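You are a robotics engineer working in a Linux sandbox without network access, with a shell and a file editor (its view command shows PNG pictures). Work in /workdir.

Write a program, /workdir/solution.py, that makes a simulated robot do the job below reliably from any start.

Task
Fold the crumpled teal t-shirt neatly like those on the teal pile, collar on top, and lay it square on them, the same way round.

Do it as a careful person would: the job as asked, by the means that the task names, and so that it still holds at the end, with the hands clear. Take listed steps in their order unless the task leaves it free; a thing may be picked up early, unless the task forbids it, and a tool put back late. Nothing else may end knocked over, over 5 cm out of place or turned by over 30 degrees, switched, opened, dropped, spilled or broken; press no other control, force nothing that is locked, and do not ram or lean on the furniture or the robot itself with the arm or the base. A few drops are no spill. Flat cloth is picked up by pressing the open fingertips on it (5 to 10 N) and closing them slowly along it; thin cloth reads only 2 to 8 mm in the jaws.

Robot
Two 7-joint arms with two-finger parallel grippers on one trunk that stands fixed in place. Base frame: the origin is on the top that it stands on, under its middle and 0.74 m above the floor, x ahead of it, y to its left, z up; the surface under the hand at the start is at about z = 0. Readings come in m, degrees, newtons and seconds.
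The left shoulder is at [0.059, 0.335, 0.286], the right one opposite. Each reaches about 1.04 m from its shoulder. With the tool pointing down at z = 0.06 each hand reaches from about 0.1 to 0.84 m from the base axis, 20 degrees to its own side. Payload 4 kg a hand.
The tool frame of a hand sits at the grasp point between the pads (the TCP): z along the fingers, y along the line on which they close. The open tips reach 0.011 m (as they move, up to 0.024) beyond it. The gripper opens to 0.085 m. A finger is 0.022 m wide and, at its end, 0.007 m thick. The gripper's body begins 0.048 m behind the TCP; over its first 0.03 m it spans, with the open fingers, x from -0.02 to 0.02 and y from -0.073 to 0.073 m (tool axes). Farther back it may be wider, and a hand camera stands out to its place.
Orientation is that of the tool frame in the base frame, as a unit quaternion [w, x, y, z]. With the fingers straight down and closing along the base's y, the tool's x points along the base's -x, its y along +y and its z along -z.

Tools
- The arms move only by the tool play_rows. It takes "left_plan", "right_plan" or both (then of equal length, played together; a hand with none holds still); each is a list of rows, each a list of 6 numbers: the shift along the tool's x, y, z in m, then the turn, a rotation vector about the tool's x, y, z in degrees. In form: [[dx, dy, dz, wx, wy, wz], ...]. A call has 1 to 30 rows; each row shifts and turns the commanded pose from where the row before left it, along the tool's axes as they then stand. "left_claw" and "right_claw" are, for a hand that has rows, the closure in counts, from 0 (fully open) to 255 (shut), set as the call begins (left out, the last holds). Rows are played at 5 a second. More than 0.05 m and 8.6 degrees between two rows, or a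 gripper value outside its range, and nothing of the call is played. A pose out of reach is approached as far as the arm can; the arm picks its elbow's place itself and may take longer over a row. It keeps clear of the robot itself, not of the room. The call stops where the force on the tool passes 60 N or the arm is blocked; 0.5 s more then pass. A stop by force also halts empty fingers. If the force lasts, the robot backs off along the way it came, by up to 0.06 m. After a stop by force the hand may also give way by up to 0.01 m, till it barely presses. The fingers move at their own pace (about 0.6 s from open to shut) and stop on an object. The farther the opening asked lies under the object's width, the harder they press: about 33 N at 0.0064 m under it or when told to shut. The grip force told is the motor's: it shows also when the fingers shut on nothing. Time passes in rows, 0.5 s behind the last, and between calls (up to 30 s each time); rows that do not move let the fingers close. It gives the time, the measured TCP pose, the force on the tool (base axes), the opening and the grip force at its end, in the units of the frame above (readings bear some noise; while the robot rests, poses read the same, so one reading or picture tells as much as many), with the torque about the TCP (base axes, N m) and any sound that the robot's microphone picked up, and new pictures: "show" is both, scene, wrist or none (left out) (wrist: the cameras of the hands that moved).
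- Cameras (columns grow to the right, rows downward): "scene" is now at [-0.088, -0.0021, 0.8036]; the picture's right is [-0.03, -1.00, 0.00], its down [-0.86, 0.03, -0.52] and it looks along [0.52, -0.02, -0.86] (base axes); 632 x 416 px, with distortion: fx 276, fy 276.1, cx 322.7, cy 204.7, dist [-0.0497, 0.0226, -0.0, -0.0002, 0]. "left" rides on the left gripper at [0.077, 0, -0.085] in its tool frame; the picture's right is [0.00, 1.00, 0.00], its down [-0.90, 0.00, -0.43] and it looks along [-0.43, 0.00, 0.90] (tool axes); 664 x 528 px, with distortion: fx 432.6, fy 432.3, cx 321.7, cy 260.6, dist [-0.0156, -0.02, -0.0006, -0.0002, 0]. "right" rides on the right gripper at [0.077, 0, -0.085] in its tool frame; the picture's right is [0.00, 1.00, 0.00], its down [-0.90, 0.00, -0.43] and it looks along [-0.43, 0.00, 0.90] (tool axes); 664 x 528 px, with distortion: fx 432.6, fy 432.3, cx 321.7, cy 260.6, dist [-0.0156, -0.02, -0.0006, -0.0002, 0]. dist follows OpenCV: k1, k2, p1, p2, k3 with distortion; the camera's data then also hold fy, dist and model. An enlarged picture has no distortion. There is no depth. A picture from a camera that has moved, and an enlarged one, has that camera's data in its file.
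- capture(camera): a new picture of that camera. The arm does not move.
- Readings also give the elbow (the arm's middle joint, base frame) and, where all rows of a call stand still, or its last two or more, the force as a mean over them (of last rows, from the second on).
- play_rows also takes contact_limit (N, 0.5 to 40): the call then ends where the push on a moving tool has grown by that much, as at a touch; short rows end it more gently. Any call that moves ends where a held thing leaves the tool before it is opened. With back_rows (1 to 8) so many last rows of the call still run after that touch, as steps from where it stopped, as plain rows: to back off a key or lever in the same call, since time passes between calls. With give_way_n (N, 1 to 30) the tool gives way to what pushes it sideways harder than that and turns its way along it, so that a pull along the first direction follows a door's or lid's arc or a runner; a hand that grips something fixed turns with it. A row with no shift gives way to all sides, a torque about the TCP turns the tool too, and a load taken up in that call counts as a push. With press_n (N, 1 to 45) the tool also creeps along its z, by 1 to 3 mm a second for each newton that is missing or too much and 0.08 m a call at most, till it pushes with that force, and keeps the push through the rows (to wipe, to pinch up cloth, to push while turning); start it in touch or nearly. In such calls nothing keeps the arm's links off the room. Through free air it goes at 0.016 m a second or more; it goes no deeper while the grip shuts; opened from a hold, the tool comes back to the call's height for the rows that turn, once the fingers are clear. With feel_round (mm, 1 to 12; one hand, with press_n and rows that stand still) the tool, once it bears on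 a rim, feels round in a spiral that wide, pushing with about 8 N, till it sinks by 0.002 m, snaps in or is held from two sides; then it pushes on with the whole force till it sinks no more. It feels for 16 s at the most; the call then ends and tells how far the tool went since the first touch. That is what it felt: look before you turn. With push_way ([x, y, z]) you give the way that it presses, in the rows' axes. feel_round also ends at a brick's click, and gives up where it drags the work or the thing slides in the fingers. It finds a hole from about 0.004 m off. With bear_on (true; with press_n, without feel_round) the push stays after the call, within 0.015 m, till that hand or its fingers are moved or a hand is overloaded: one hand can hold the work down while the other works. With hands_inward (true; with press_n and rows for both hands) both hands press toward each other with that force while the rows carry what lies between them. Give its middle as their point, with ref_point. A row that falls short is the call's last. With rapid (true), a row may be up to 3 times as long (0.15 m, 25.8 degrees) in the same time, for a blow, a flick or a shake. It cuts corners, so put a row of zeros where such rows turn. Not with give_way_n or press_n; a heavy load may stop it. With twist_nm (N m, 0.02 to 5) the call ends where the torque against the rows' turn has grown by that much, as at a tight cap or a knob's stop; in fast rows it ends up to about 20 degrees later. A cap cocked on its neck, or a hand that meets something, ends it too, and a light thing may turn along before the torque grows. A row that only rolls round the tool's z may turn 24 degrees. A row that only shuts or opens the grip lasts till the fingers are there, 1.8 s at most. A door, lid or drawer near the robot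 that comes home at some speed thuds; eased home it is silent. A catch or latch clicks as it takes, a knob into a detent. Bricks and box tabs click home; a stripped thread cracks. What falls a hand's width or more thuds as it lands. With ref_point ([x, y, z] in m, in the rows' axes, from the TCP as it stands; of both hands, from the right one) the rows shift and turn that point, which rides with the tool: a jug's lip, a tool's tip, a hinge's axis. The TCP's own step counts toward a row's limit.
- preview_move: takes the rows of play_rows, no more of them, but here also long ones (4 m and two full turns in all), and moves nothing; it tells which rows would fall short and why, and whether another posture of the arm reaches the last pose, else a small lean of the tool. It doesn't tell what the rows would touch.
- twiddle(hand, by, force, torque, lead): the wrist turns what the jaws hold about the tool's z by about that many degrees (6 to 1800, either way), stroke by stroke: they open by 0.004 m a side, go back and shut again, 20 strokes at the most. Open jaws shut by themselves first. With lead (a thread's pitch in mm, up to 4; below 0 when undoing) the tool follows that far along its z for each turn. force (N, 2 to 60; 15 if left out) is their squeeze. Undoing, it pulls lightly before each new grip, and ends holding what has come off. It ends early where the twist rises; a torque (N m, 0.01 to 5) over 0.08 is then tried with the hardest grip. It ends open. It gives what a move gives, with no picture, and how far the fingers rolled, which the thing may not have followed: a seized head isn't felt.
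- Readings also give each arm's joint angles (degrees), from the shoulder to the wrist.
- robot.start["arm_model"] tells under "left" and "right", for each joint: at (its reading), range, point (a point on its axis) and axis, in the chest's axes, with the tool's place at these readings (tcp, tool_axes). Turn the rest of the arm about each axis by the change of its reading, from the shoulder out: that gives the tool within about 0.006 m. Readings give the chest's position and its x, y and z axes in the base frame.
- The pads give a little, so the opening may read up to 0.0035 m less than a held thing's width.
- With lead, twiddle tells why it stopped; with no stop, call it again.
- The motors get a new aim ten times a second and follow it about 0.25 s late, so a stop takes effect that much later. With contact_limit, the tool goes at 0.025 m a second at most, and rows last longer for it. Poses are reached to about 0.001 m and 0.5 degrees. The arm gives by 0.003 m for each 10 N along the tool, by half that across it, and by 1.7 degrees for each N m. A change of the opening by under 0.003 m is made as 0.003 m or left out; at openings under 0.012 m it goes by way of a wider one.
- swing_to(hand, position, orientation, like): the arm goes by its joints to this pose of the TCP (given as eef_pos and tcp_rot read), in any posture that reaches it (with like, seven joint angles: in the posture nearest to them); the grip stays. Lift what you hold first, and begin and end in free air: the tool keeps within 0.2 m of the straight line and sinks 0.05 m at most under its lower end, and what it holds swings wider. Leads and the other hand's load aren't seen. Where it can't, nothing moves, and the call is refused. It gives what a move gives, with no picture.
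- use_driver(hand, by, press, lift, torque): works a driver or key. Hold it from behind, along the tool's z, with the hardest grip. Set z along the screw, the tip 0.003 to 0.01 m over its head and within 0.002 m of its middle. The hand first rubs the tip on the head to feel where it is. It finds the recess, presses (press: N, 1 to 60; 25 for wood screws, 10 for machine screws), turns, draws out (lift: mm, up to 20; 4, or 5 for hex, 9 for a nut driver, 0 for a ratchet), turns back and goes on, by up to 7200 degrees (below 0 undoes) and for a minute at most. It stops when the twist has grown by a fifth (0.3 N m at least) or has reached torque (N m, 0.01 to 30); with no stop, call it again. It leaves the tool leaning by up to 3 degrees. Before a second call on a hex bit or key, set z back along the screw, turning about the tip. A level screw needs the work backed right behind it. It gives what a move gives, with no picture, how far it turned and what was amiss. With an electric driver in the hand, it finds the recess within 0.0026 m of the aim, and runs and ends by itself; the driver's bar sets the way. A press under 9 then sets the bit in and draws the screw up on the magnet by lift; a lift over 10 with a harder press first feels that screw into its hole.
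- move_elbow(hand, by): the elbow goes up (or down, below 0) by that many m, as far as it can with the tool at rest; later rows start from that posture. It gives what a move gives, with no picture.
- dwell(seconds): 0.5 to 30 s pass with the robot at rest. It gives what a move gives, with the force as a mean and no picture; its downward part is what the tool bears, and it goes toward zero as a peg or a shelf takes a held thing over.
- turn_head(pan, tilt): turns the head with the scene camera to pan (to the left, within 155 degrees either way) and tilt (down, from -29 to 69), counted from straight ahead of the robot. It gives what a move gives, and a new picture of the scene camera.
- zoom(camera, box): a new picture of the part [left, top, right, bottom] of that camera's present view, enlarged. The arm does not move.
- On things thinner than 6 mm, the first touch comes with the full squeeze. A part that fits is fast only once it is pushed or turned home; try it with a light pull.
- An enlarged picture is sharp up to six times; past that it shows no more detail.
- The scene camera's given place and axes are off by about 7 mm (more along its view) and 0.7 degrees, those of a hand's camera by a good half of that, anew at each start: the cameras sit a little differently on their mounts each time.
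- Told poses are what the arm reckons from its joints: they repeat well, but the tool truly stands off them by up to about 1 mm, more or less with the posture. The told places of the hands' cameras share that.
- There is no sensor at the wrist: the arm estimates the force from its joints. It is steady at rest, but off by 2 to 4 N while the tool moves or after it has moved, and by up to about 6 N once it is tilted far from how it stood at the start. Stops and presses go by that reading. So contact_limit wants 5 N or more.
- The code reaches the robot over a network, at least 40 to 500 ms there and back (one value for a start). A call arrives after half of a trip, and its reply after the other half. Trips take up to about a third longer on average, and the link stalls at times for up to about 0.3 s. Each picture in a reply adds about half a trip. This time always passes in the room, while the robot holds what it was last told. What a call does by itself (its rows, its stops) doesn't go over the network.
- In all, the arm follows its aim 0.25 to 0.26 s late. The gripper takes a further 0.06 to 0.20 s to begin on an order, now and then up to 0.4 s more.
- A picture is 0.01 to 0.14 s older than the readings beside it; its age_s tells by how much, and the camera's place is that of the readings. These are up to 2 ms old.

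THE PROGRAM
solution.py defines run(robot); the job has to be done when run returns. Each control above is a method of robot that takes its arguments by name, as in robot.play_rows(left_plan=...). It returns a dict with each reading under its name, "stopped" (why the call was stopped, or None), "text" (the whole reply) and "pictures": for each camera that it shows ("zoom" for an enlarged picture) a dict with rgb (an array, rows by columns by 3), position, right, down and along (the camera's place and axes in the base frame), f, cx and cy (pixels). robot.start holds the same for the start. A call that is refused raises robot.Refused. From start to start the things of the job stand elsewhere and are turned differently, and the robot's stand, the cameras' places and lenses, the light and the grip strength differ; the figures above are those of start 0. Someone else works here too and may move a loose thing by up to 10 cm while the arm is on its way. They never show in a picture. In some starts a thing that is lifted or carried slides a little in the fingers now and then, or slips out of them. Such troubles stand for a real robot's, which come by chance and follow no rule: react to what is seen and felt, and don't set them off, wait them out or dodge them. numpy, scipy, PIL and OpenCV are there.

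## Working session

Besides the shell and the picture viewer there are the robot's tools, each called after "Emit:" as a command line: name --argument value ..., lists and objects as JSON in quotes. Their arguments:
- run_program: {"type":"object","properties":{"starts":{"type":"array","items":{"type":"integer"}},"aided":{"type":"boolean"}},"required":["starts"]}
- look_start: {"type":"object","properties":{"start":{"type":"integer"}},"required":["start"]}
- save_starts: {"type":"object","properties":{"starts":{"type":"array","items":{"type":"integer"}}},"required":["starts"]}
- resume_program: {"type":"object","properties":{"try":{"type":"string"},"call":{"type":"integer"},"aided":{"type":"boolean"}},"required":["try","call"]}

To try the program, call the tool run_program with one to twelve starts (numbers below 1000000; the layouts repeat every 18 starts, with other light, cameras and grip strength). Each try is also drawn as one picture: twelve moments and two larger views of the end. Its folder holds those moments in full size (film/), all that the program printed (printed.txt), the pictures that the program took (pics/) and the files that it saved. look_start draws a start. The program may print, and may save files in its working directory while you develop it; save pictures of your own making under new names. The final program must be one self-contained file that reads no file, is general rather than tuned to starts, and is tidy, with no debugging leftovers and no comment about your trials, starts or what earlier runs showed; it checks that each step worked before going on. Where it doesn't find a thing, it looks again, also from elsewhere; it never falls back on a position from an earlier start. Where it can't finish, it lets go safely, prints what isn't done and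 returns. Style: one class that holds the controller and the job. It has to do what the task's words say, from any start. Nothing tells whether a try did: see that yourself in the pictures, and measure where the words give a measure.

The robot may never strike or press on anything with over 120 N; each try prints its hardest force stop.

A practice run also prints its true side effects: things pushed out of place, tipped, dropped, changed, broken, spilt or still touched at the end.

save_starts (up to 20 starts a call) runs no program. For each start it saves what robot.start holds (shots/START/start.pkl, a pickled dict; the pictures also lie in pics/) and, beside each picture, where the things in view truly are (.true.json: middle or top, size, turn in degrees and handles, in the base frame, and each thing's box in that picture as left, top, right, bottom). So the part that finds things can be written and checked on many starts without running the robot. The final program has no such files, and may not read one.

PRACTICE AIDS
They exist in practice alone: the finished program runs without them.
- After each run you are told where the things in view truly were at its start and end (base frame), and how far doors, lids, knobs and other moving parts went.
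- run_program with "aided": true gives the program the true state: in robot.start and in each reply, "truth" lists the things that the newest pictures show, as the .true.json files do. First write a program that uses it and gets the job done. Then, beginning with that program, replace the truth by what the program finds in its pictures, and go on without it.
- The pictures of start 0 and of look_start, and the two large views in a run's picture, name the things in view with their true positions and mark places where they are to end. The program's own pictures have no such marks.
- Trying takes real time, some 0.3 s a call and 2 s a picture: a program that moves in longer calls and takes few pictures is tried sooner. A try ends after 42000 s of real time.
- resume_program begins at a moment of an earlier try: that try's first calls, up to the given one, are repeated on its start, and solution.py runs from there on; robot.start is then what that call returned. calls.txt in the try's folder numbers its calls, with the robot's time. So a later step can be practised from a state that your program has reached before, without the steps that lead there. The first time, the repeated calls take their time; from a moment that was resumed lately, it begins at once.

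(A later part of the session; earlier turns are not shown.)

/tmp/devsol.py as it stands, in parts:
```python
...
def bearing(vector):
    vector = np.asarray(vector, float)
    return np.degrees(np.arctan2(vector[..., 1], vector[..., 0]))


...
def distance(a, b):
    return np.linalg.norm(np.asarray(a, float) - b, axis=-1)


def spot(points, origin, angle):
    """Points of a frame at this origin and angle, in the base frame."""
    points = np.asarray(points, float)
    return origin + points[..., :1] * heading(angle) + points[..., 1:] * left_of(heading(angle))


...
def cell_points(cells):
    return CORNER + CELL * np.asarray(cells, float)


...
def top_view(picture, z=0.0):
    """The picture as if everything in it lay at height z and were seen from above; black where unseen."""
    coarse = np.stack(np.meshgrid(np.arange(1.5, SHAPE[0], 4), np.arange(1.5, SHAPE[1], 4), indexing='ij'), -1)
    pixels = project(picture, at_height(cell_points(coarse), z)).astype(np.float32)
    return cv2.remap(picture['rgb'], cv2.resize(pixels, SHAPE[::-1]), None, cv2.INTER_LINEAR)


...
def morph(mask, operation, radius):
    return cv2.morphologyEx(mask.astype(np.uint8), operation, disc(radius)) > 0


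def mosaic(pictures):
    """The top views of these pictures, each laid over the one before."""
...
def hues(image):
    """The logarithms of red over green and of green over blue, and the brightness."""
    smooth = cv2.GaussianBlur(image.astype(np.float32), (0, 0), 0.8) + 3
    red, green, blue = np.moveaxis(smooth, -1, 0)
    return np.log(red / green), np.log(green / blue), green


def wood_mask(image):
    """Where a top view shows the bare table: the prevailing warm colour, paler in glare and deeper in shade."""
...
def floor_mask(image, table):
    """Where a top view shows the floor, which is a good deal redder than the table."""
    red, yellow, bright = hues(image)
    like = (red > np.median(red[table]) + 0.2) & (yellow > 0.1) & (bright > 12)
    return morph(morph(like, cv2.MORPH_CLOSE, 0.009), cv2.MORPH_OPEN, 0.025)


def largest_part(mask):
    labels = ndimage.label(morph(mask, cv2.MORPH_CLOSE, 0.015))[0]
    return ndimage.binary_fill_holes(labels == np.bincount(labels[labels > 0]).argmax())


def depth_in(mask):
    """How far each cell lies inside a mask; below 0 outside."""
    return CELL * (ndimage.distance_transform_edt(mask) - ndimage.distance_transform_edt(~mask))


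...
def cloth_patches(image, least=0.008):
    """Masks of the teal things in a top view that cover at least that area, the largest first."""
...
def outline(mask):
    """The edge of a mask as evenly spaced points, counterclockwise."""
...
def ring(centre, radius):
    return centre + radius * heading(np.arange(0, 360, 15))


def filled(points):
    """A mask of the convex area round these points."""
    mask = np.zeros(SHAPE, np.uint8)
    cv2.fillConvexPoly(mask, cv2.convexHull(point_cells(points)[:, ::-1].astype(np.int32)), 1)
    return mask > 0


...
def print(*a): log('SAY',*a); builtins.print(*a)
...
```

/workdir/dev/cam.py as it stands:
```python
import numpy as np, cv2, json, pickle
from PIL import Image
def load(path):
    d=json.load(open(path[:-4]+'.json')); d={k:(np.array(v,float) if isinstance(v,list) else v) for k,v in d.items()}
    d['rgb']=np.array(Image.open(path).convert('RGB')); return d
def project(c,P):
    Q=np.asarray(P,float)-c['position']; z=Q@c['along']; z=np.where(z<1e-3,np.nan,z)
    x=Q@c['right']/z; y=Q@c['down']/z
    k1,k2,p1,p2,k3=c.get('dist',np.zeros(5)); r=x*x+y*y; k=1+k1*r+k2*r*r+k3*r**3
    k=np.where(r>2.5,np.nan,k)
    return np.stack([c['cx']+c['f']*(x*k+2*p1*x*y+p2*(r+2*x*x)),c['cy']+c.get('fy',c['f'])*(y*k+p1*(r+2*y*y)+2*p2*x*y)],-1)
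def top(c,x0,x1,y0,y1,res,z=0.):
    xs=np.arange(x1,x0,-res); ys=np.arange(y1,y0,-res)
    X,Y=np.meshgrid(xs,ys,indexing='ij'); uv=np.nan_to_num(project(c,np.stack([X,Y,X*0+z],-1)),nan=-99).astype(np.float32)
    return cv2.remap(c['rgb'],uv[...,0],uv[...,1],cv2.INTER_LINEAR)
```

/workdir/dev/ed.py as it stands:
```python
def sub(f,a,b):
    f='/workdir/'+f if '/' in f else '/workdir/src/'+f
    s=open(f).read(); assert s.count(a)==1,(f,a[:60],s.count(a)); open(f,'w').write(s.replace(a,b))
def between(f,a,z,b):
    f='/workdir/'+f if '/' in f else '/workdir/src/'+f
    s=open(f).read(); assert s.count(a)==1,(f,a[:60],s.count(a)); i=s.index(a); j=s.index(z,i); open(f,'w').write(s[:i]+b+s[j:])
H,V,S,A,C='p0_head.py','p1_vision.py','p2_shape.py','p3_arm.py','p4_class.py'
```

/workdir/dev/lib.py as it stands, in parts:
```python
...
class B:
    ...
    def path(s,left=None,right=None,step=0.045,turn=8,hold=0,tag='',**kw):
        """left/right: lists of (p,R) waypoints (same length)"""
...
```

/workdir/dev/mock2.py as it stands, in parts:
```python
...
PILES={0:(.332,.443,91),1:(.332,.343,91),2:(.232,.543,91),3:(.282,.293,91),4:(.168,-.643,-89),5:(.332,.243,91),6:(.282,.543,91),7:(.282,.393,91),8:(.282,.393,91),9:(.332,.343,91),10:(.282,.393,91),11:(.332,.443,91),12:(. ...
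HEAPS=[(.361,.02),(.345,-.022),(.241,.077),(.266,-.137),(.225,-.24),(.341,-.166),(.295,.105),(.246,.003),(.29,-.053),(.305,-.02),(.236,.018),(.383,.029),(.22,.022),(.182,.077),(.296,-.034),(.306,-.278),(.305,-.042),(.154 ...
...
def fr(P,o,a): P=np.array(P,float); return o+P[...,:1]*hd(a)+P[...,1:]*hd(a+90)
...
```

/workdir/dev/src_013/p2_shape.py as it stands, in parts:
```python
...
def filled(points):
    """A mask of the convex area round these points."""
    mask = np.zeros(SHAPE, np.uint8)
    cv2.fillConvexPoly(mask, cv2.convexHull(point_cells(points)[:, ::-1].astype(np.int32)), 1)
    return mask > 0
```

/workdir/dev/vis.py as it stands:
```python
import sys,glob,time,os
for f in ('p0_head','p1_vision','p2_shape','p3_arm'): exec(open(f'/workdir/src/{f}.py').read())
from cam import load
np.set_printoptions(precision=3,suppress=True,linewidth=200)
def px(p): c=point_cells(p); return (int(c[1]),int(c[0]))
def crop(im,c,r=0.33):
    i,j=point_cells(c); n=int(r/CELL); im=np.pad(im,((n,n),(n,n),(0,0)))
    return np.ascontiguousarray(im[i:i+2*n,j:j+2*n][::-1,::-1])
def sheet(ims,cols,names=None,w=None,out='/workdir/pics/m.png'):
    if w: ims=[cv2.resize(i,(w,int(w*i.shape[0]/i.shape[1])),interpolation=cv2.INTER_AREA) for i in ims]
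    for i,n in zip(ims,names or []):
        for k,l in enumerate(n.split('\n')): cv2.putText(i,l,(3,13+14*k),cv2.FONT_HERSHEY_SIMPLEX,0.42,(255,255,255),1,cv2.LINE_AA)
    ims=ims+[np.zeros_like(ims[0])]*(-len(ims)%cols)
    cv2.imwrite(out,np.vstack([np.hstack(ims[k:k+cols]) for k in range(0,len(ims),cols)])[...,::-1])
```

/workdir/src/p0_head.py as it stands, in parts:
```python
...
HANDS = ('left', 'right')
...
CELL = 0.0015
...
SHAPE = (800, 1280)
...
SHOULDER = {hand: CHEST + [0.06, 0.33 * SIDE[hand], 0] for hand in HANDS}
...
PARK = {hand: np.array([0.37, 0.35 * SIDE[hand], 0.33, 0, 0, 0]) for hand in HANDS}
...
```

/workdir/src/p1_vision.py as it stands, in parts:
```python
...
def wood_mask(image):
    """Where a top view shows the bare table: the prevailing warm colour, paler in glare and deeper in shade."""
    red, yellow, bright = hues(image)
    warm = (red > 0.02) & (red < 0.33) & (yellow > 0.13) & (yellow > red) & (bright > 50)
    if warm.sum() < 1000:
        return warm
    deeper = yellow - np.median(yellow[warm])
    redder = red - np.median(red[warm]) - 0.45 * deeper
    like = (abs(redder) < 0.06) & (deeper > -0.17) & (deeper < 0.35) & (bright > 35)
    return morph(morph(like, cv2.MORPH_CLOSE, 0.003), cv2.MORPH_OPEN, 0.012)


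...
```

Emit:
run_program --starts '[900,901,902,903,904,905,906,907,912,913,915,917]' --aided true

```text
start 900: the program ran to its end; ended at 12 s after 8 calls; force stops 0; side effects: none; picture: runs/016_start900/film.png
truly, at the start (base frame, m): teal t-shirt middle [0.361, 0.02, 0.026], its own corners (two of the hem, then the upper outer ends) [[0.344, 0.029, 0.001], [0.37, -0.033, 0.001], [0.387, -0.071, 0.005], [0.305, 0.101, 0.001]], the middle of its top edge [0.346, -0.094, 0.001], 23% lying open; folded teal t-shirt middle [0.332, 0.443, 0.031], turned 91.0 degrees; folded teal t-shirt middle [0.334, 0.44, 0.01], turned 89.0 degrees
truly, at the end (base frame, m): teal t-shirt middle [0.361, 0.02, 0.026], its own corners (two of the hem, then the upper outer ends) [[0.344, 0.029, 0.001], [0.37, -0.033, 0.001], [0.387, -0.071, 0.005], [0.305, 0.101, 0.001]], the middle of its top edge [0.346, -0.094, 0.001], 23% lying open; folded teal t-shirt middle [0.332, 0.443, 0.031], turned 91.0 degrees; folded teal t-shirt middle [0.334, 0.44, 0.01], turned 89.0 degrees

start 901: the program ran to its end; ended at 14 s after 8 calls; force stops 0; side effects: none; picture: runs/016_start901/film.png
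truly, at the start (base frame, m): teal t-shirt middle [0.345, -0.022, 0.026], its own corners (two of the hem, then the upper outer ends) [[0.328, -0.013, 0.001], [0.358, -0.073, 0.001], [0.377, -0.111, 0.005], [0.284, 0.056, 0.001]], the middle of its top edge [0.338, -0.136, 0.001], 24% lying open; folded teal t-shirt middle [0.332, 0.343, 0.031], turned 91.0 degrees
truly, at the end (base frame, m): teal t-shirt middle [0.345, -0.022, 0.026], its own corners (two of the hem, then the upper outer ends) [[0.328, -0.013, 0.001], [0.358, -0.073, 0.001], [0.377, -0.111, 0.005], [0.284, 0.056, 0.001]], the middle of its top edge [0.338, -0.136, 0.001], 24% lying open; folded teal t-shirt middle [0.332, 0.343, 0.031], turned 91.0 degrees; folded teal t-shirt middle [0.334, 0.34, 0.01], turned 89.0 degrees

start 902: the program ran to its end; ended at 11 s after 8 calls; force stops 0; side effects: none; picture: runs/016_start902/film.png
truly, at the start (base frame, m): teal t-shirt middle [0.241, 0.077, 0.026], its own corners (two of the hem, then the upper outer ends) [[0.222, 0.078, 0.001], [0.272, 0.034, 0.001], [0.304, 0.006, 0.005], [0.156, 0.126, 0.001]], the middle of its top edge [0.277, -0.032, 0.001], 24% lying open; folded teal t-shirt middle [0.232, 0.543, 0.031], turned 91.0 degrees; folded teal t-shirt middle [0.234, 0.54, 0.01], turned 89.0 degrees
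truly, at the end (base frame, m): teal t-shirt middle [0.241, 0.077, 0.026], its own corners (two of the hem, then the upper outer ends) [[0.222, 0.078, 0.001], [0.272, 0.034, 0.001], [0.304, 0.006, 0.005], [0.156, 0.126, 0.001]], the middle of its top edge [0.277, -0.032, 0.001], 24% lying open; folded teal t-shirt middle [0.232, 0.543, 0.031], turned 91.0 degrees; folded teal t-shirt middle [0.234, 0.54, 0.01], turned 89.0 degrees

start 903: the program ran to its end; ended at 14 s after 8 calls; force stops 0; side effects: none; picture: runs/016_start903/film.png
truly, at the start (base frame, m): teal t-shirt middle [0.266, -0.137, 0.026], its own corners (two of the hem, then the upper outer ends) [[0.247, -0.139, 0.001], [0.302, -0.177, 0.001], [0.337, -0.2, 0.005], [0.175, -0.099, 0.001]], the middle of its top edge [0.315, -0.242, 0.001], 24% lying open
truly, at the end (base frame, m): teal t-shirt middle [0.266, -0.137, 0.026], its own corners (two of the hem, then the upper outer ends) [[0.247, -0.139, 0.001], [0.302, -0.177, 0.001], [0.337, -0.2, 0.005], [0.175, -0.099, 0.001]], the middle of its top edge [0.315, -0.242, 0.001], 24% lying open; folded teal t-shirt middle [0.282, 0.293, 0.031], turned 91.0 degrees; folded teal t-shirt middle [0.284, 0.29, 0.01], turned 89.0 degrees

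start 904: the program ran to its end; ended at 9 s after 7 calls; force stops 0; side effects: none; picture: runs/016_start904/film.png
truly, at the start (base frame, m): teal t-shirt middle [0.225, -0.24, 0.026], its own corners (two of the hem, then the upper outer ends) [[0.241, -0.25, 0.001], [0.219, -0.187, 0.001], [0.204, -0.148, 0.005], [0.276, -0.325, 0.001]], the middle of its top edge [0.246, -0.127, 0.001], 24% lying open; folded teal t-shirt middle [0.168, -0.643, 0.031], turned -89.0 degrees; folded teal t-shirt middle [0.166, -0.64, 0.01], turned -91.0 degrees; clothes peg middle [0.585, -0.9, 0.005], turned -58.0 degrees
truly, at the end (base frame, m): teal t-shirt middle [0.225, -0.24, 0.026], its own corners (two of the hem, then the upper outer ends) [[0.241, -0.25, 0.001], [0.219, -0.187, 0.001], [0.204, -0.148, 0.005], [0.276, -0.325, 0.001]], the middle of its top edge [0.246, -0.127, 0.001], 24% lying open

start 905: the program ran to its end; ended at 18 s after 8 calls; force stops 0; side effects: none; picture: runs/016_start905/film.png
truly, at the start (base frame, m): teal t-shirt middle [0.341, -0.166, 0.026], its own corners (two of the hem, then the upper outer ends) [[0.326, -0.154, 0.001], [0.342, -0.219, 0.001], [0.353, -0.26, 0.005], [0.298, -0.077, 0.001]], the middle of its top edge [0.309, -0.276, 0.001], 24% lying open; folded teal t-shirt middle [0.332, 0.243, 0.031], turned 91.0 degrees; folded teal t-shirt middle [0.334, 0.24, 0.01], turned 89.0 degrees
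truly, at the end (base frame, m): teal t-shirt middle [0.341, -0.166, 0.026], its own corners (two of the hem, then the upper outer ends) [[0.326, -0.154, 0.001], [0.342, -0.219, 0.001], [0.353, -0.26, 0.005], [0.298, -0.077, 0.001]], the middle of its top edge [0.309, -0.276, 0.001], 24% lying open; folded teal t-shirt middle [0.332, 0.243, 0.031], turned 91.0 degrees; folded teal t-shirt middle [0.334, 0.24, 0.01], turned 89.0 degrees

start 906: the program ran to its end; ended at 13 s after 9 calls; force stops 0; side effects: none; picture: runs/016_start906/film.png
truly, at the start (base frame, m): teal t-shirt middle [0.295, 0.105, 0.026], its own corners (two of the hem, then the upper outer ends) [[0.276, 0.109, 0.001], [0.318, 0.057, 0.001], [0.345, 0.024, 0.005], [0.219, 0.168, 0.001]], the middle of its top edge [0.311, -0.009, 0.001], 24% lying open; folded teal t-shirt middle [0.282, 0.543, 0.031], turned 91.0 degrees; folded teal t-shirt middle [0.284, 0.54, 0.01], turned 89.0 degrees
truly, at the end (base frame, m): teal t-shirt middle [0.295, 0.105, 0.026], its own corners (two of the hem, then the upper outer ends) [[0.276, 0.109, 0.001], [0.318, 0.057, 0.001], [0.345, 0.024, 0.005], [0.219, 0.168, 0.001]], the middle of its top edge [0.311, -0.009, 0.001], 24% lying open; folded teal t-shirt middle [0.282, 0.543, 0.031], turned 91.0 degrees; folded teal t-shirt middle [0.284, 0.54, 0.01], turned 89.0 degrees

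start 907: the program ran to its end; ended at 17 s after 9 calls; force stops 0; side effects: none; picture: runs/016_start907/film.png
truly, at the start (base frame, m): teal t-shirt middle [0.246, 0.003, 0.026], its own corners (two of the hem, then the upper outer ends) [[0.228, 0.009, 0.001], [0.264, -0.047, 0.001], [0.287, -0.083, 0.005], [0.177, 0.074, 0.001]], the middle of its top edge [0.251, -0.112, 0.001], 24% lying open; folded teal t-shirt middle [0.282, 0.393, 0.031], turned 91.0 degrees; folded teal t-shirt middle [0.284, 0.39, 0.01], turned 89.0 degrees
truly, at the end (base frame, m): teal t-shirt middle [0.246, 0.003, 0.026], its own corners (two of the hem, then the upper outer ends) [[0.228, 0.009, 0.001], [0.264, -0.047, 0.001], [0.287, -0.083, 0.005], [0.177, 0.074, 0.001]], the middle of its top edge [0.251, -0.112, 0.001], 24% lying open; folded teal t-shirt middle [0.282, 0.393, 0.031], turned 91.0 degrees; folded teal t-shirt middle [0.284, 0.39, 0.01], turned 89.0 degrees

start 912: the program ran to its end; ended at 14 s after 9 calls; force stops 0; side effects: none; picture: runs/016_start912/film.png
truly, at the start (base frame, m): teal t-shirt middle [0.22, 0.022, 0.026], its own corners (two of the hem, then the upper outer ends) [[0.204, 0.032, 0.001], [0.226, -0.031, 0.001], [0.241, -0.07, 0.005], [0.169, 0.107, 0.001]], the middle of its top edge [0.199, -0.091, 0.001], 23% lying open; folded teal t-shirt middle [0.282, 0.443, 0.031], turned 91.0 degrees; folded teal t-shirt middle [0.284, 0.44, 0.01], turned 89.0 degrees
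truly, at the end (base frame, m): teal t-shirt middle [0.22, 0.022, 0.026], its own corners (two of the hem, then the upper outer ends) [[0.204, 0.032, 0.001], [0.226, -0.031, 0.001], [0.241, -0.07, 0.005], [0.169, 0.107, 0.001]], the middle of its top edge [0.199, -0.091, 0.001], 23% lying open; folded teal t-shirt middle [0.282, 0.443, 0.031], turned 91.0 degrees; folded teal t-shirt middle [0.284, 0.44, 0.01], turned 89.0 degrees

start 913: the program ran to its end; ended at 11 s after 8 calls; force stops 0; side effects: none; picture: runs/016_start913/film.png
truly, at the start (base frame, m): teal t-shirt middle [0.182, 0.077, 0.026], its own corners (two of the hem, then the upper outer ends) [[0.176, 0.095, 0.001], [0.153, 0.032, 0.001], [0.139, -0.008, 0.005], [0.196, 0.174, 0.001]], the middle of its top edge [0.094, 0.003, 0.001], 24% lying open; folded teal t-shirt middle [0.548, 0.361, 0.031], turned 46.0 degrees; folded teal t-shirt middle [0.547, 0.358, 0.01], turned 44.0 degrees
truly, at the end (base frame, m): teal t-shirt middle [0.182, 0.077, 0.026], its own corners (two of the hem, then the upper outer ends) [[0.176, 0.095, 0.001], [0.153, 0.032, 0.001], [0.139, -0.008, 0.005], [0.196, 0.174, 0.001]], the middle of its top edge [0.094, 0.003, 0.001], 24% lying open; folded teal t-shirt middle [0.548, 0.361, 0.031], turned 46.0 degrees; folded teal t-shirt middle [0.547, 0.358, 0.01], turned 44.0 degrees

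start 915: the program ran to its end; ended at 10 s after 7 calls; force stops 0; side effects: none; picture: runs/016_start915/film.png
truly, at the start (base frame, m): teal t-shirt middle [0.306, -0.278, 0.026], its own corners (two of the hem, then the upper outer ends) [[0.287, -0.277, 0.001], [0.338, -0.321, 0.001], [0.37, -0.348, 0.005], [0.22, -0.23, 0.001]], the middle of its top edge [0.344, -0.387, 0.001], 24% lying open; folded teal t-shirt middle [0.332, 0.143, 0.031], turned 91.0 degrees; folded teal t-shirt middle [0.334, 0.14, 0.01], turned 89.0 degrees
truly, at the end (base frame, m): teal t-shirt middle [0.306, -0.278, 0.026], its own corners (two of the hem, then the upper outer ends) [[0.287, -0.277, 0.001], [0.338, -0.321, 0.001], [0.37, -0.348, 0.005], [0.22, -0.23, 0.001]], the middle of its top edge [0.344, -0.387, 0.001], 24% lying open; folded teal t-shirt middle [0.332, 0.143, 0.031], turned 91.0 degrees; folded teal t-shirt middle [0.334, 0.14, 0.01], turned 89.0 degrees

start 917: the program ran to its end; ended at 12 s after 8 calls; force stops 0; side effects: none; picture: runs/016_start917/film.png
truly, at the start (base frame, m): teal t-shirt middle [0.154, -0.154, 0.026], its own corners (two of the hem, then the upper outer ends) [[0.17, -0.163, 0.001], [0.145, -0.101, 0.001], [0.128, -0.063, 0.005], [0.209, -0.236, 0.001]], the middle of its top edge [0.17, -0.04, 0.001], 24% lying open; folded teal t-shirt middle [0.168, -0.543, 0.031], turned -89.0 degrees; folded teal t-shirt middle [0.166, -0.54, 0.01], turned -91.0 degrees
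truly, at the end (base frame, m): teal t-shirt middle [0.154, -0.154, 0.026], its own corners (two of the hem, then the upper outer ends) [[0.17, -0.163, 0.001], [0.145, -0.101, 0.001], [0.128, -0.063, 0.005], [0.209, -0.236, 0.001]], the middle of its top edge [0.17, -0.04, 0.001], 24% lying open; folded teal t-shirt middle [0.168, -0.543, 0.031], turned -89.0 degrees; folded teal t-shirt middle [0.166, -0.54, 0.01], turned -91.0 degrees
```

```bash
cd /workdir/dev; cat > t_mos.py <<'EOF'
import pickle
from vis import *
from mock2 import PILES,fr
ims=[];names=[]
def new(image):
    cloth = morph(np.any([np.zeros(SHAPE, bool), *cloth_patches(image, 0.002)], 0), cv2.MORPH_DILATE, 0.012)
    seen = largest_part(wood_mask(image) | cloth)
    if len(sys.argv)>1:
        r=float(sys.argv[1])
        table=depth_in(filled(cell_points(np.argwhere(depth_in(np.pad(seen[1:-1,1:-1],1))>r)[::20])))+r
        seen&=table>0
    else: table = depth_in(filled(cell_points(np.argwhere(seen)[::20])))
    unwalled = cell_points(np.argwhere(largest_part(seen | floor_mask(image, seen)))[::20])
    own = [ring(place[hand][:2], 0.17) for place in (SHOULDER, PARK) for hand in HANDS]
    return seen,table,depth_in(filled(np.vstack([unwalled, *own])))
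for d in sorted(glob.glob('/workdir/runs/016_start*'))+['/workdir/runs/014_start637']:
    st=int(d.split('start')[-1]); image=mosaic(pickle.load(open(d+'/over.pkl','rb')))
    seen,table,walls=new(image)
    px_,py_,yaw=PILES[st%18]; ta=yaw-91; tc=fr([-.135,-.29],np.array([px_,py_]),ta)
    T=depth_in(filled(fr([[.375,.75],[.375,-.75],[-.375,-.75],[-.375,.75]],tc,ta)))
    near=distance(cell_points(np.moveaxis(np.indices(SHAPE),0,-1)),[.25,0])<.65
    print(st,'leak',(-T[(table>0)&near]).max().round(3),'miss',(-table[(T>0)&near]).max().round(3))
    im=image.copy()
    for m,c in((seen,(255,255,0)),(table>0,(0,255,0)),(walls>0,(255,0,255))):
        cv2.drawContours(im,cv2.findContours(m.astype(np.uint8),cv2.RETR_LIST,cv2.CHAIN_APPROX_NONE)[0],-1,c,3)
    ims.append(np.ascontiguousarray(im[::-1,::-1])); names.append(str(st))
sheet(ims[:12],3,names,w=640)
EOF
tail -20 mock2.py | cut -c1-200; python3 t_mos.py
```

```text
        elif s.state in('flat','shrugged') and min((was[h][:2]-s.at[0])@hd(s.at[1]) for h in hs)>.2:
            s.state={'flat':'shrugged','shrugged':'out'}[s.state]; s.polys=[fr(SH[s.state],*s.at)]; s.events.append(s.state)
        elif s.state in('flat','out','half','strip'):
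            A=np.mean([was[h][:2] for h in hs],0); B=np.mean([Q[h][:2] for h in hs],0); m=(A+B)/2; n=(A-B)/np.linalg.norm(A-B); m=m-0.0135*n; out=[]
            for P in s.polys:
                for sg in(-1,1):
                    d=sg*(P-m)@n; R=[]
                    for i in range(len(P)):
                        j=(i+1)%len(P)
                        if d[i]>=0: R.append(P[i])
                        if d[i]*d[j]<0: R.append(P[i]+(P[j]-P[i])*d[i]/(d[i]-d[j]))
                    if len(R)>2: R=np.array(R); out.append(R if sg<0 else R-2*((R-m)@n)[:,None]*n)
            s.polys=out; s.state={'flat':'half','out':'half','half':'strip','strip':'packet'}[s.state]; s.fa=np.degrees(np.arctan2(-n[1],-n[0]))
            s.events.append((s.state,*[(h[0],was[h][3:].round().tolist(),Q[h][3:].round().tolist()) for h in hs]))
        if not s.held: s.trace=[]
if __name__=='__main__':
    for st in map(int,sys.argv[2:]):
        d=f'/tmp/m_start{st+18*int(sys.argv[1])}'; os.makedirs(d,exist_ok=True); os.chdir(d); open('log.txt','w')
        ns={}; exec(compile(open('/tmp/devsol.py').read(),'/tmp/devsol.py','exec'),ns); m=World(ns,st,int(sys.argv[1])); t=time.time(); print('== layout',st)
        ns['run'](m); print('  end',m.state,f't={m.t:.0f} calls={m.calls} cpu={time.time()-t:.0f} wall={m.minwall:.3f} gap={m.mingap:.3f} swings={m.swings}',*m.events,sep=' ')
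900 leak 0.284 miss 0.003
901 leak 0.272 miss -0.026
902 leak 0.022 miss -0.003
903 leak 0.315 miss -0.016
904 leak 0.022 miss 0.005
905 leak 0.264 miss -0.021
906 leak 0.338 miss -0.002
907 leak 0.018 miss 0.005
912 leak 0.273 miss -0.023
913 leak 0.162 miss 0.011
915 leak 0.046 miss 0.008
917 leak 0.02 miss 0.022
637 leak 0.322 miss -0.003
```

View /workdir/pics/m.png

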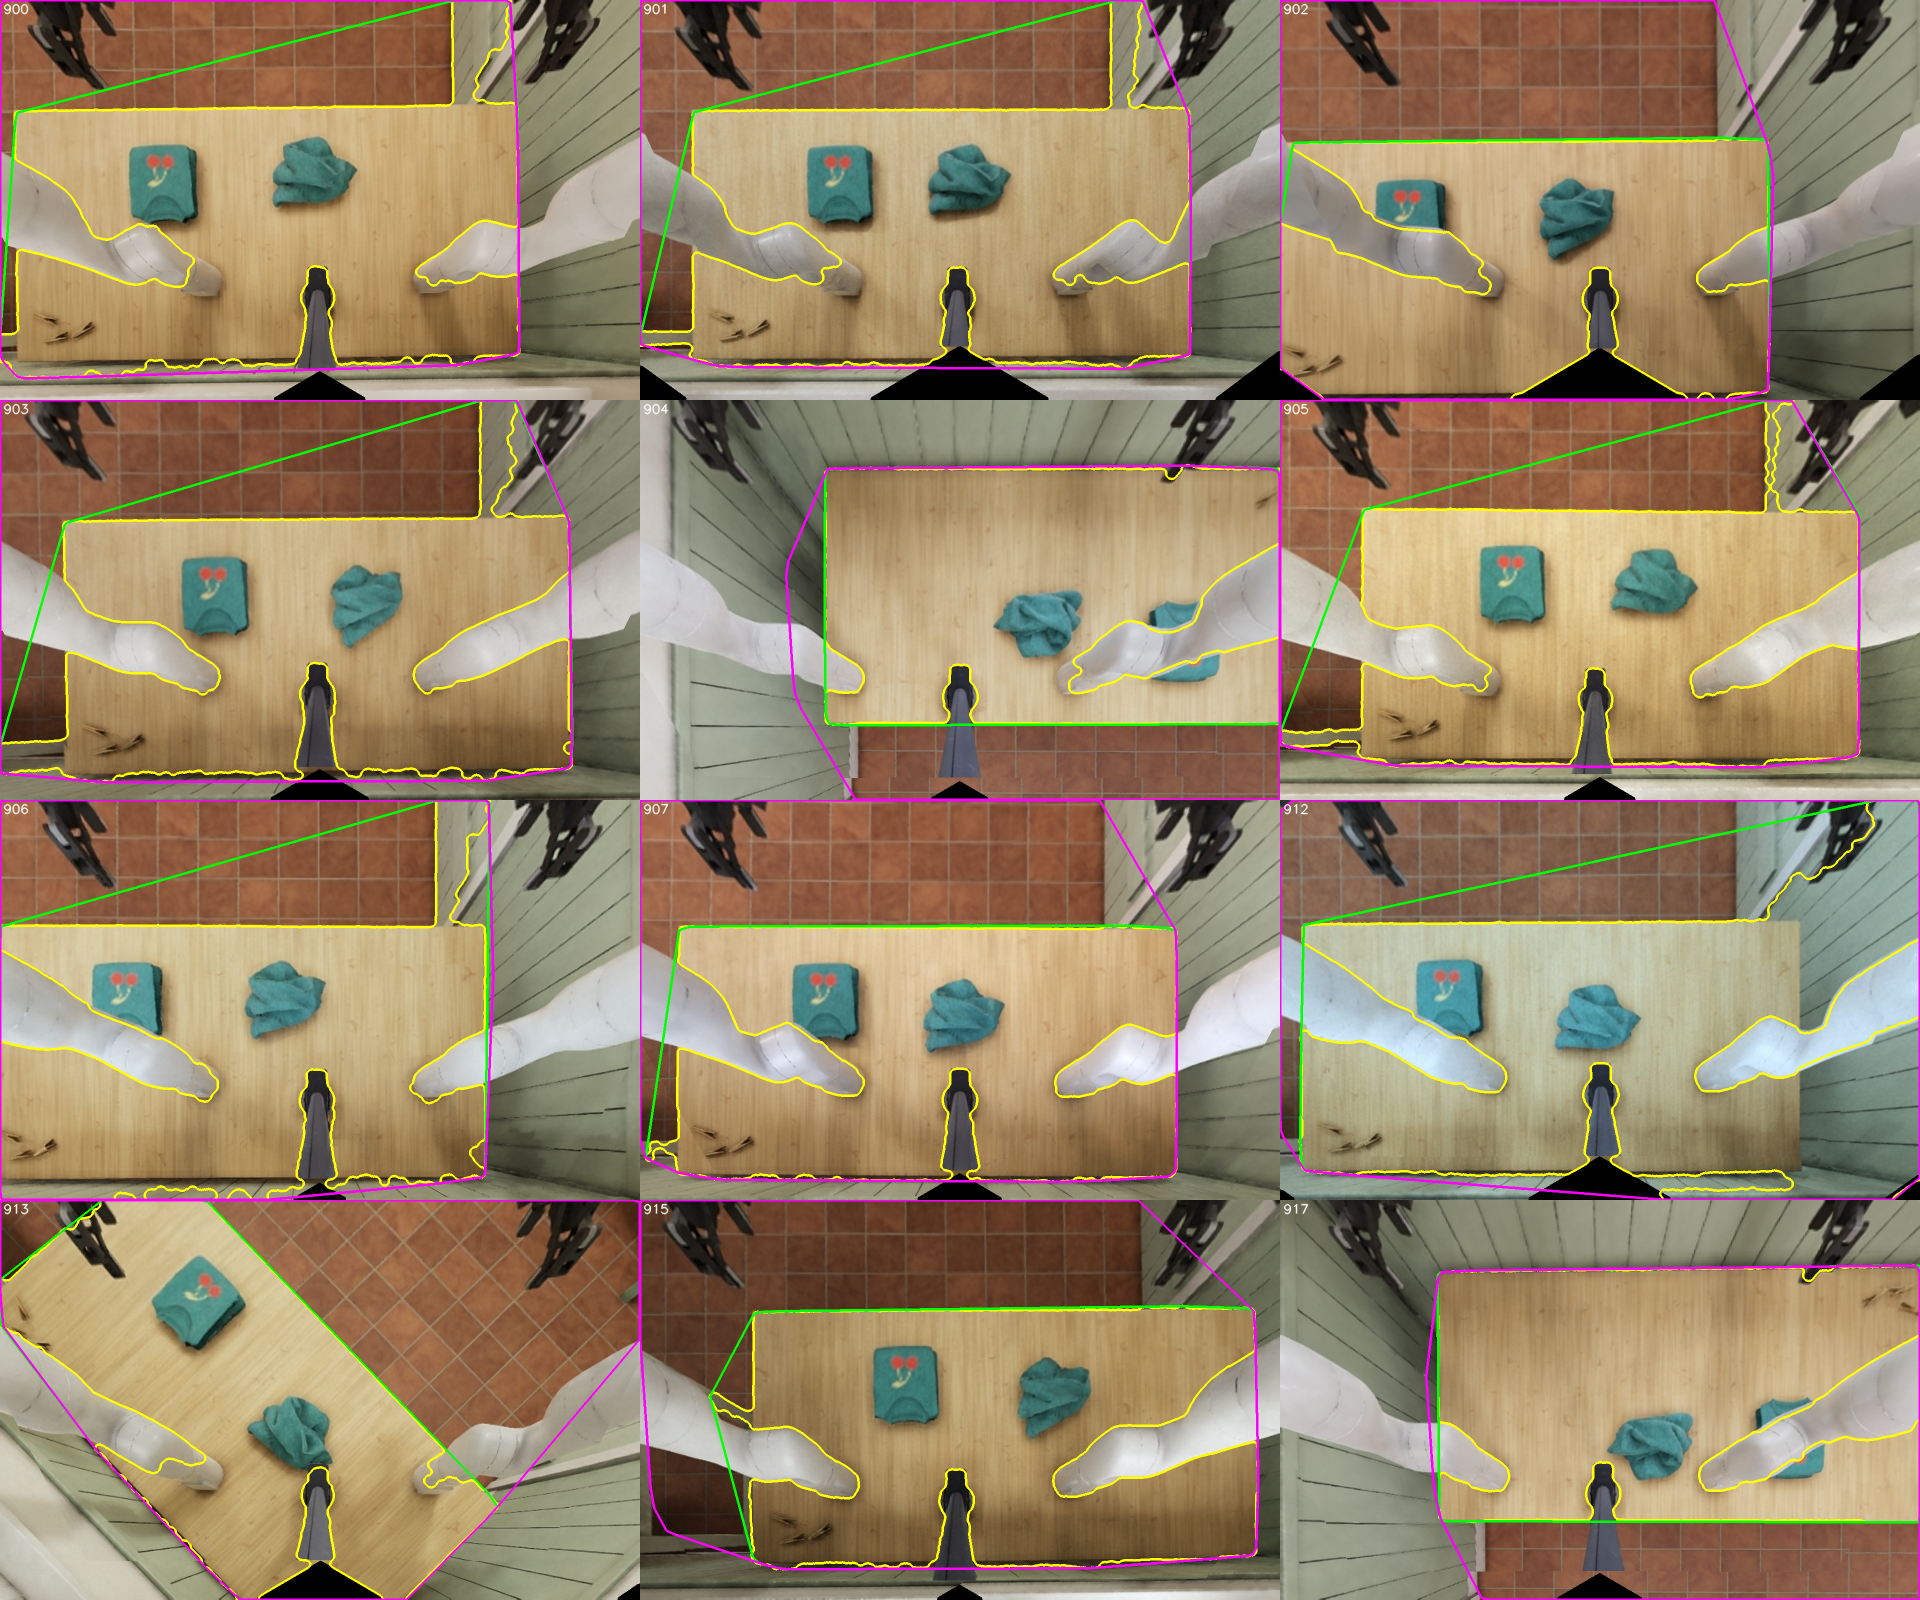

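Emit:
save_starts --starts '[1000,1001,1002,1003,1004,1005,1006,1007,1008,1009,1010,1011,1012,1013,1014,1015,1016,1017,1018,1019]'

```text
shots/1000: start.pkl, pics/000_scene.true.json, pics/000_right.true.json, pics/000_left.true.json
shots/1001: start.pkl, pics/000_scene.true.json, pics/000_right.true.json, pics/000_left.true.json
shots/1002: start.pkl, pics/000_scene.true.json, pics/000_right.true.json, pics/000_left.true.json
shots/1003: start.pkl, pics/000_scene.true.json, pics/000_right.true.json, pics/000_left.true.json
shots/1004: start.pkl, pics/000_scene.true.json, pics/000_right.true.json, pics/000_left.true.json
shots/1005: start.pkl, pics/000_scene.true.json, pics/000_right.true.json, pics/000_left.true.json
shots/1006: start.pkl, pics/000_scene.true.json, pics/000_right.true.json, pics/000_left.true.json
shots/1007: start.pkl, pics/000_scene.true.json, pics/000_right.true.json, pics/000_left.true.json
shots/1008: start.pkl, pics/000_scene.true.json, pics/000_right.true.json, pics/000_left.true.json
shots/1009: start.pkl, pics/000_scene.true.json, pics/000_right.true.json, pics/000_left.true.json
shots/1010: start.pkl, pics/000_scene.true.json, pics/000_right.true.json, pics/000_left.true.json
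shots/1011: start.pkl, pics/000_scene.true.json, pics/000_right.true.json, pics/000_left.true.json
shots/1012: start.pkl, pics/000_scene.true.json, pics/000_right.true.json, pics/000_left.true.json
shots/1013: start.pkl, pics/000_scene.true.json, pics/000_right.true.json, pics/000_left.true.json
shots/1014: start.pkl, pics/000_scene.true.json, pics/000_right.true.json, pics/000_left.true.json
shots/1015: start.pkl, pics/000_scene.true.json, pics/000_right.true.json, pics/000_left.true.json
shots/1016: start.pkl, pics/000_scene.true.json, pics/000_right.true.json, pics/000_left.true.json
shots/1017: start.pkl, pics/000_scene.true.json, pics/000_right.true.json, pics/000_left.true.json
shots/1018: start.pkl, pics/000_scene.true.json, pics/000_right.true.json, pics/000_left.true.json
shots/1019: start.pkl, pics/000_scene.true.json, pics/000_right.true.json, pics/000_left.true.json
```

```bash
cd /workdir; ls shots | tr '\n' ' '; ls runs | wc -l; grep -n "cloth_patches\|wood_mask\|hues(\|print_mask(" src/*.py
```

```text
0 1 10 1000 1001 1002 1003 1004 1005 1006 1007 1008 1009 1010 1011 1012 1013 1014 1015 1016 1017 1018 1019 11 12 13 14 15 16 17 2 3 4 5 6 7 8 9 120
src/p1_vision.py:114:def hues(image):
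src/p1_vision.py:121:def wood_mask(image):
src/p1_vision.py:123:    red, yellow, bright = hues(image)
src/p1_vision.py:135:    red, yellow, bright = hues(image)
src/p1_vision.py:153:    wood = morph(wood_mask(image), cv2.MORPH_ERODE, 0.01)
src/p2_shape.py:4:def print_mask(image):
src/p2_shape.py:6:    red, _, bright = hues(image)
src/p2_shape.py:12:    red, yellow, bright = hues(image)
src/p2_shape.py:18:def cloth_patches(image, least=0.008):
src/p2_shape.py:20:    red, yellow, bright = hues(image)
src/p2_shape.py:22:    cloth = teal | (morph(print_mask(image), cv2.MORPH_DILATE, 0.004) & morph(teal, cv2.MORPH_CLOSE, 0.025))
src/p2_shape.py:42:    marks = cell_points(np.argwhere(print_mask(image) & mask))
src/p4_class.py:275:        masks = [mask for mask in cloth_patches(image, least) if np.median(self.table[mask]) > 0]
src/p4_class.py:310:        before = np.any([shape.mask, shape.image.max(-1) == 0, *cloth_patches(shape.image, 0.0005)], 0)
src/p4_class.py:317:        marks = cell_points(np.argwhere(print_mask(top_view(picture, self.pile.top)) & stood))
src/p4_class.py:320:        return wood_mask(top_view(picture, self.pile.top / 2))[stood].mean() > 0.1
src/p4_class.py:349:        cloth = morph(np.any([np.zeros(SHAPE, bool), *cloth_patches(image, 0.002)], 0), cv2.MORPH_DILATE, 0.012)
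src/p4_class.py:350:        self.seen = largest_part(wood_mask(image) | cloth)
```

```bash
cd /workdir/dev; cat > t_col.py <<'EOF'
import pickle
from vis import *
from mock2 import PILES,fr,HEAPS
F={}
for d in sorted(glob.glob('/workdir/shots/*'))+sorted(glob.glob('/workdir/runs/*_start*')):
    st=int(d.split('start')[-1].split('/')[-1])
    if st not in F and os.path.exists(d+'/pics/000_scene.png') and not '014_' in d and not '015_' in d: F[st]=d
G=cell_points(np.moveaxis(np.indices(SHAPE),0,-1))[::2,::2]
rows=[]
for st,d in F.items():
    px_,py_,yaw=PILES[st%18]; ta=yaw-91; tc=fr([-.135,-.29],np.array([px_,py_]),ta)
    L=spot(G-tc,0,-ta); on=(abs(L[...,0])<.35)&(abs(L[...,1])<.72)
    for cam in('scene','left','right'):
        if not os.path.exists(d+f'/pics/000_{cam}.png'): continue
        im=top_view(load(d+f'/pics/000_{cam}.png')); r,y,b=[v[::2,::2] for v in hues(im)]; ok=im[::2,::2].max(-1)>0
        w=on&ok&(b>50)&(y>.12)&(r>-.1)
        if w.sum()<500: continue
        wr,wy=np.median(r[w]),np.median(y[w])
        wall=ok&(L[...,1]<-.8)&(L[...,0]<.4)&(b>25)&(r<wr-.12)&(y>wy-.35)
        c=ok&on&(r<wr-.3)&(b>12); c=ndimage.binary_erosion(c,iterations=2)
        rows.append((st,cam,wr,wy,*(np.percentile(r[wall],[3,50]) if wall.sum()>300 else (np.nan,)*2),*(np.percentile(r[c],[50,99]) if c.sum()>300 else (np.nan,)*2),*(np.percentile(y[c],[1,50,99]) if c.sum()>300 else (np.nan,)*3)))
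pickle.dump(rows,open('/tmp/col.pkl','wb'))
for cam in('scene','left','right'):
    R=sorted([r for r in rows if r[1]==cam],key=lambda r:r[2]); print(cam,len(R))
    for r in R[:7]+R[len(R)//2:len(R)//2+2]+R[-4:]: print(r[0],np.round(r[2:],3))
    A=np.array([r[2:] for r in R]); print('wood mean/sd',A[:,:2].mean(0),A[:,:2].std(0),'wall3-wood',np.nanpercentile(A[:,2]-A[:,0],[0,50,100]),'cloth-wood',np.nanpercentile(A[:,4]-A[:,0],[0,50,100]))
EOF
time python3 t_col.py
```

```text
scene 140
912 [ 0.024  0.218 -0.186 -0.124 -0.725 -0.534 -0.106 -0.079 -0.036]
493 [ 0.083  0.337 -0.117 -0.089 -0.66  -0.467  0.003  0.027  0.078]
537 [ 0.092  0.341 -0.101 -0.078 -0.684 -0.464 -0.011  0.011  0.055]
85 [ 0.093  0.249 -0.114 -0.094 -0.66  -0.422 -0.075 -0.056  0.008]
904 [ 0.106  0.229 -0.074 -0.051 -0.569 -0.371 -0.051 -0.033  0.017]
16 [ 0.107  0.274 -0.095 -0.037 -0.673 -0.436 -0.043 -0.031  0.025]
631 [ 0.111  0.255 -0.057 -0.043 -0.62  -0.397 -0.018 -0.     0.074]
98 [ 0.171  0.309 -0.042 -0.015 -0.61  -0.386 -0.054  0.006  0.056]
615 [ 0.171  0.412 -0.061 -0.043 -0.672 -0.406  0.003  0.048  0.137]
451 [ 0.244  0.402  0.033  0.051 -0.561 -0.271 -0.013  0.052  0.148]
155 [ 0.246  0.377  0.026  0.05  -0.553 -0.282  0.031  0.045  0.134]
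378 [ 0.247  0.381  0.061  0.088 -0.494 -0.271  0.054  0.072  0.148]
575 [ 0.251  0.413    nan    nan -0.519 -0.347  0.023  0.068  0.134]
wood mean/sd [0.172 0.35 ] [0.036 0.044] wall3-wood [-0.303 -0.207 -0.143] cloth-wood [-0.921 -0.78  -0.675]
left 140
417 [ 0.001  0.162    nan    nan -0.648 -0.435 -0.078 -0.067 -0.025]
2 [0.032 0.263   nan   nan   nan   nan   nan   nan   nan]
1008 [ 0.034  0.234    nan    nan -0.652 -0.445  0.016  0.028  0.093]
1015 [0.047 0.259   nan   nan   nan   nan   nan   nan   nan]
901 [ 0.057  0.25     nan    nan -0.658 -0.441  0.002  0.016  0.064]
194 [ 0.063  0.285    nan    nan -0.653 -0.43   0.021  0.05   0.103]
72 [ 0.064  0.251    nan    nan -0.63  -0.435  0.004  0.015  0.065]
60 [ 0.129  0.27     nan    nan -0.536 -0.471  0.029  0.039  0.082]
637 [ 0.13   0.293    nan    nan -0.629 -0.418  0.022  0.043  0.109]
634 [0.218 0.497   nan   nan   nan   nan   nan   nan   nan]
413 [0.243 0.424   nan   nan   nan   nan   nan   nan   nan]
490 [0.252 0.456   nan   nan   nan   nan   nan   nan   nan]
575 [0.284 0.472   nan   nan   nan   nan   nan   nan   nan]
wood mean/sd [0.131 0.298] [0.042 0.056] wall3-wood [-0.229 -0.229 -0.229] cloth-wood [-0.926 -0.745 -0.623]
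right 139
10 [0.024 0.223   nan   nan   nan   nan   nan   nan   nan]
903 [ 0.042  0.218    nan    nan -0.672 -0.368 -0.065 -0.039  0.082]
524 [ 0.062  0.234    nan    nan -0.612 -0.409 -0.012  0.029  0.06 ]
16 [ 0.071  0.208    nan    nan -0.598 -0.416 -0.039 -0.027  0.023]
600 [ 0.074  0.246    nan    nan -0.595 -0.382  0.013  0.027  0.086]
3 [ 0.085  0.246    nan    nan -0.71  -0.459 -0.071 -0.049  0.04 ]
79 [0.086 0.228   nan   nan   nan   nan   nan   nan   nan]
85 [ 0.145  0.26     nan    nan -0.54  -0.393 -0.009  0.006  0.14 ]
617 [ 0.145  0.332 -0.057 -0.025    nan    nan    nan    nan    nan]
462 [0.227 0.361   nan   nan   nan   nan   nan   nan   nan]
549 [0.228 0.388   nan   nan   nan   nan   nan   nan   nan]
413 [ 0.23   0.417    nan    nan -0.616 -0.517  0.067  0.082  0.098]
575 [0.264 0.451   nan   nan   nan   nan   nan   nan   nan]
wood mean/sd [0.146 0.318] [0.041 0.056] wall3-wood [-0.202 -0.166 -0.157] cloth-wood [-0.846 -0.73  -0.622]
real	0m52.629s
user	0m33.205s
sys	0m1.062s
```

```bash
cd /workdir/dev; cat > e.py <<'EOF'
from ed import *
sub(V,"""    warm = (red > 0.02) & (red < 0.33) & (yellow > 0.13) & (yellow > red) & (bright > 50)
    if warm.sum() < 1000:
        return warm
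""","""    warm = (red > -0.06) & (red < 0.35) & (yellow > 0.1) & (yellow > red) & (bright > 50)
    if warm.sum() < 1000:
        return warm
    warm &= red > np.percentile(red[warm], 80) - 0.13
""")
sub(S,"""    return mask > 0
""",'''    return mask > 0


def table_in(wood):
    """A mask of the table, without the narrow strips of its colour that adjoin it in a top view."""
    edge, points, lane = outline(wood), cell_points(np.argwhere(wood)), 10 * CELL
    angle = np.bincount(np.rint(bearing(np.roll(edge, -100, 0) - edge)).astype(int) % 90).argmax()
    lanes = np.rint(spot(points, 0, -angle) / lane).astype(int)
    breadths = [np.bincount(numbers)[numbers] * CELL ** 2 / lane for numbers in (lanes - lanes.min()).T]
    return filled(points[np.min(breadths, 0) > 0.22][::7])
''')
between(C,"        cloth = morph(np.any([np.zeros(SHAPE, bool)","        unwalled =","""        wood = wood_mask(image)
        cloth = morph(np.any([np.zeros(SHAPE, bool), *cloth_patches(image, 0.002)], 0), cv2.MORPH_DILATE, 0.012)
        self.table = depth_in(table_in(largest_part(wood)))
        self.seen = largest_part((wood | cloth) & (self.table > 0))
""")
EOF
python3 e.py
python3 - <<'EOF'
s=open('t_mos.py').read()
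a=s.index("    seen = largest_part(wood_mask"); b=s.index("    unwalled")
s=s[:a]+"    wood=wood_mask(image); table=depth_in(table_in(largest_part(wood))); seen=largest_part((wood|cloth)&(table>0))\n"+s[b:]
open('t_mos.py','w').write(s)
EOF
python3 t_mos.py
```

```text
900 leak 0.044 miss 0.002
901 leak 0.022 miss 0.002
902 leak 0.022 miss -0.005
903 leak 0.024 miss -0.005
904 leak 0.02 miss 0.002
905 leak 0.022 miss -0.005
906 leak 0.072 miss 0.007
907 leak 0.018 miss 0.008
912 leak 0.009 miss -0.005
913 leak 0.161 miss 0.013
915 leak 0.022 miss 0.006
917 leak 0.02 miss 0.023
637 leak 0.016 miss -0.003
```

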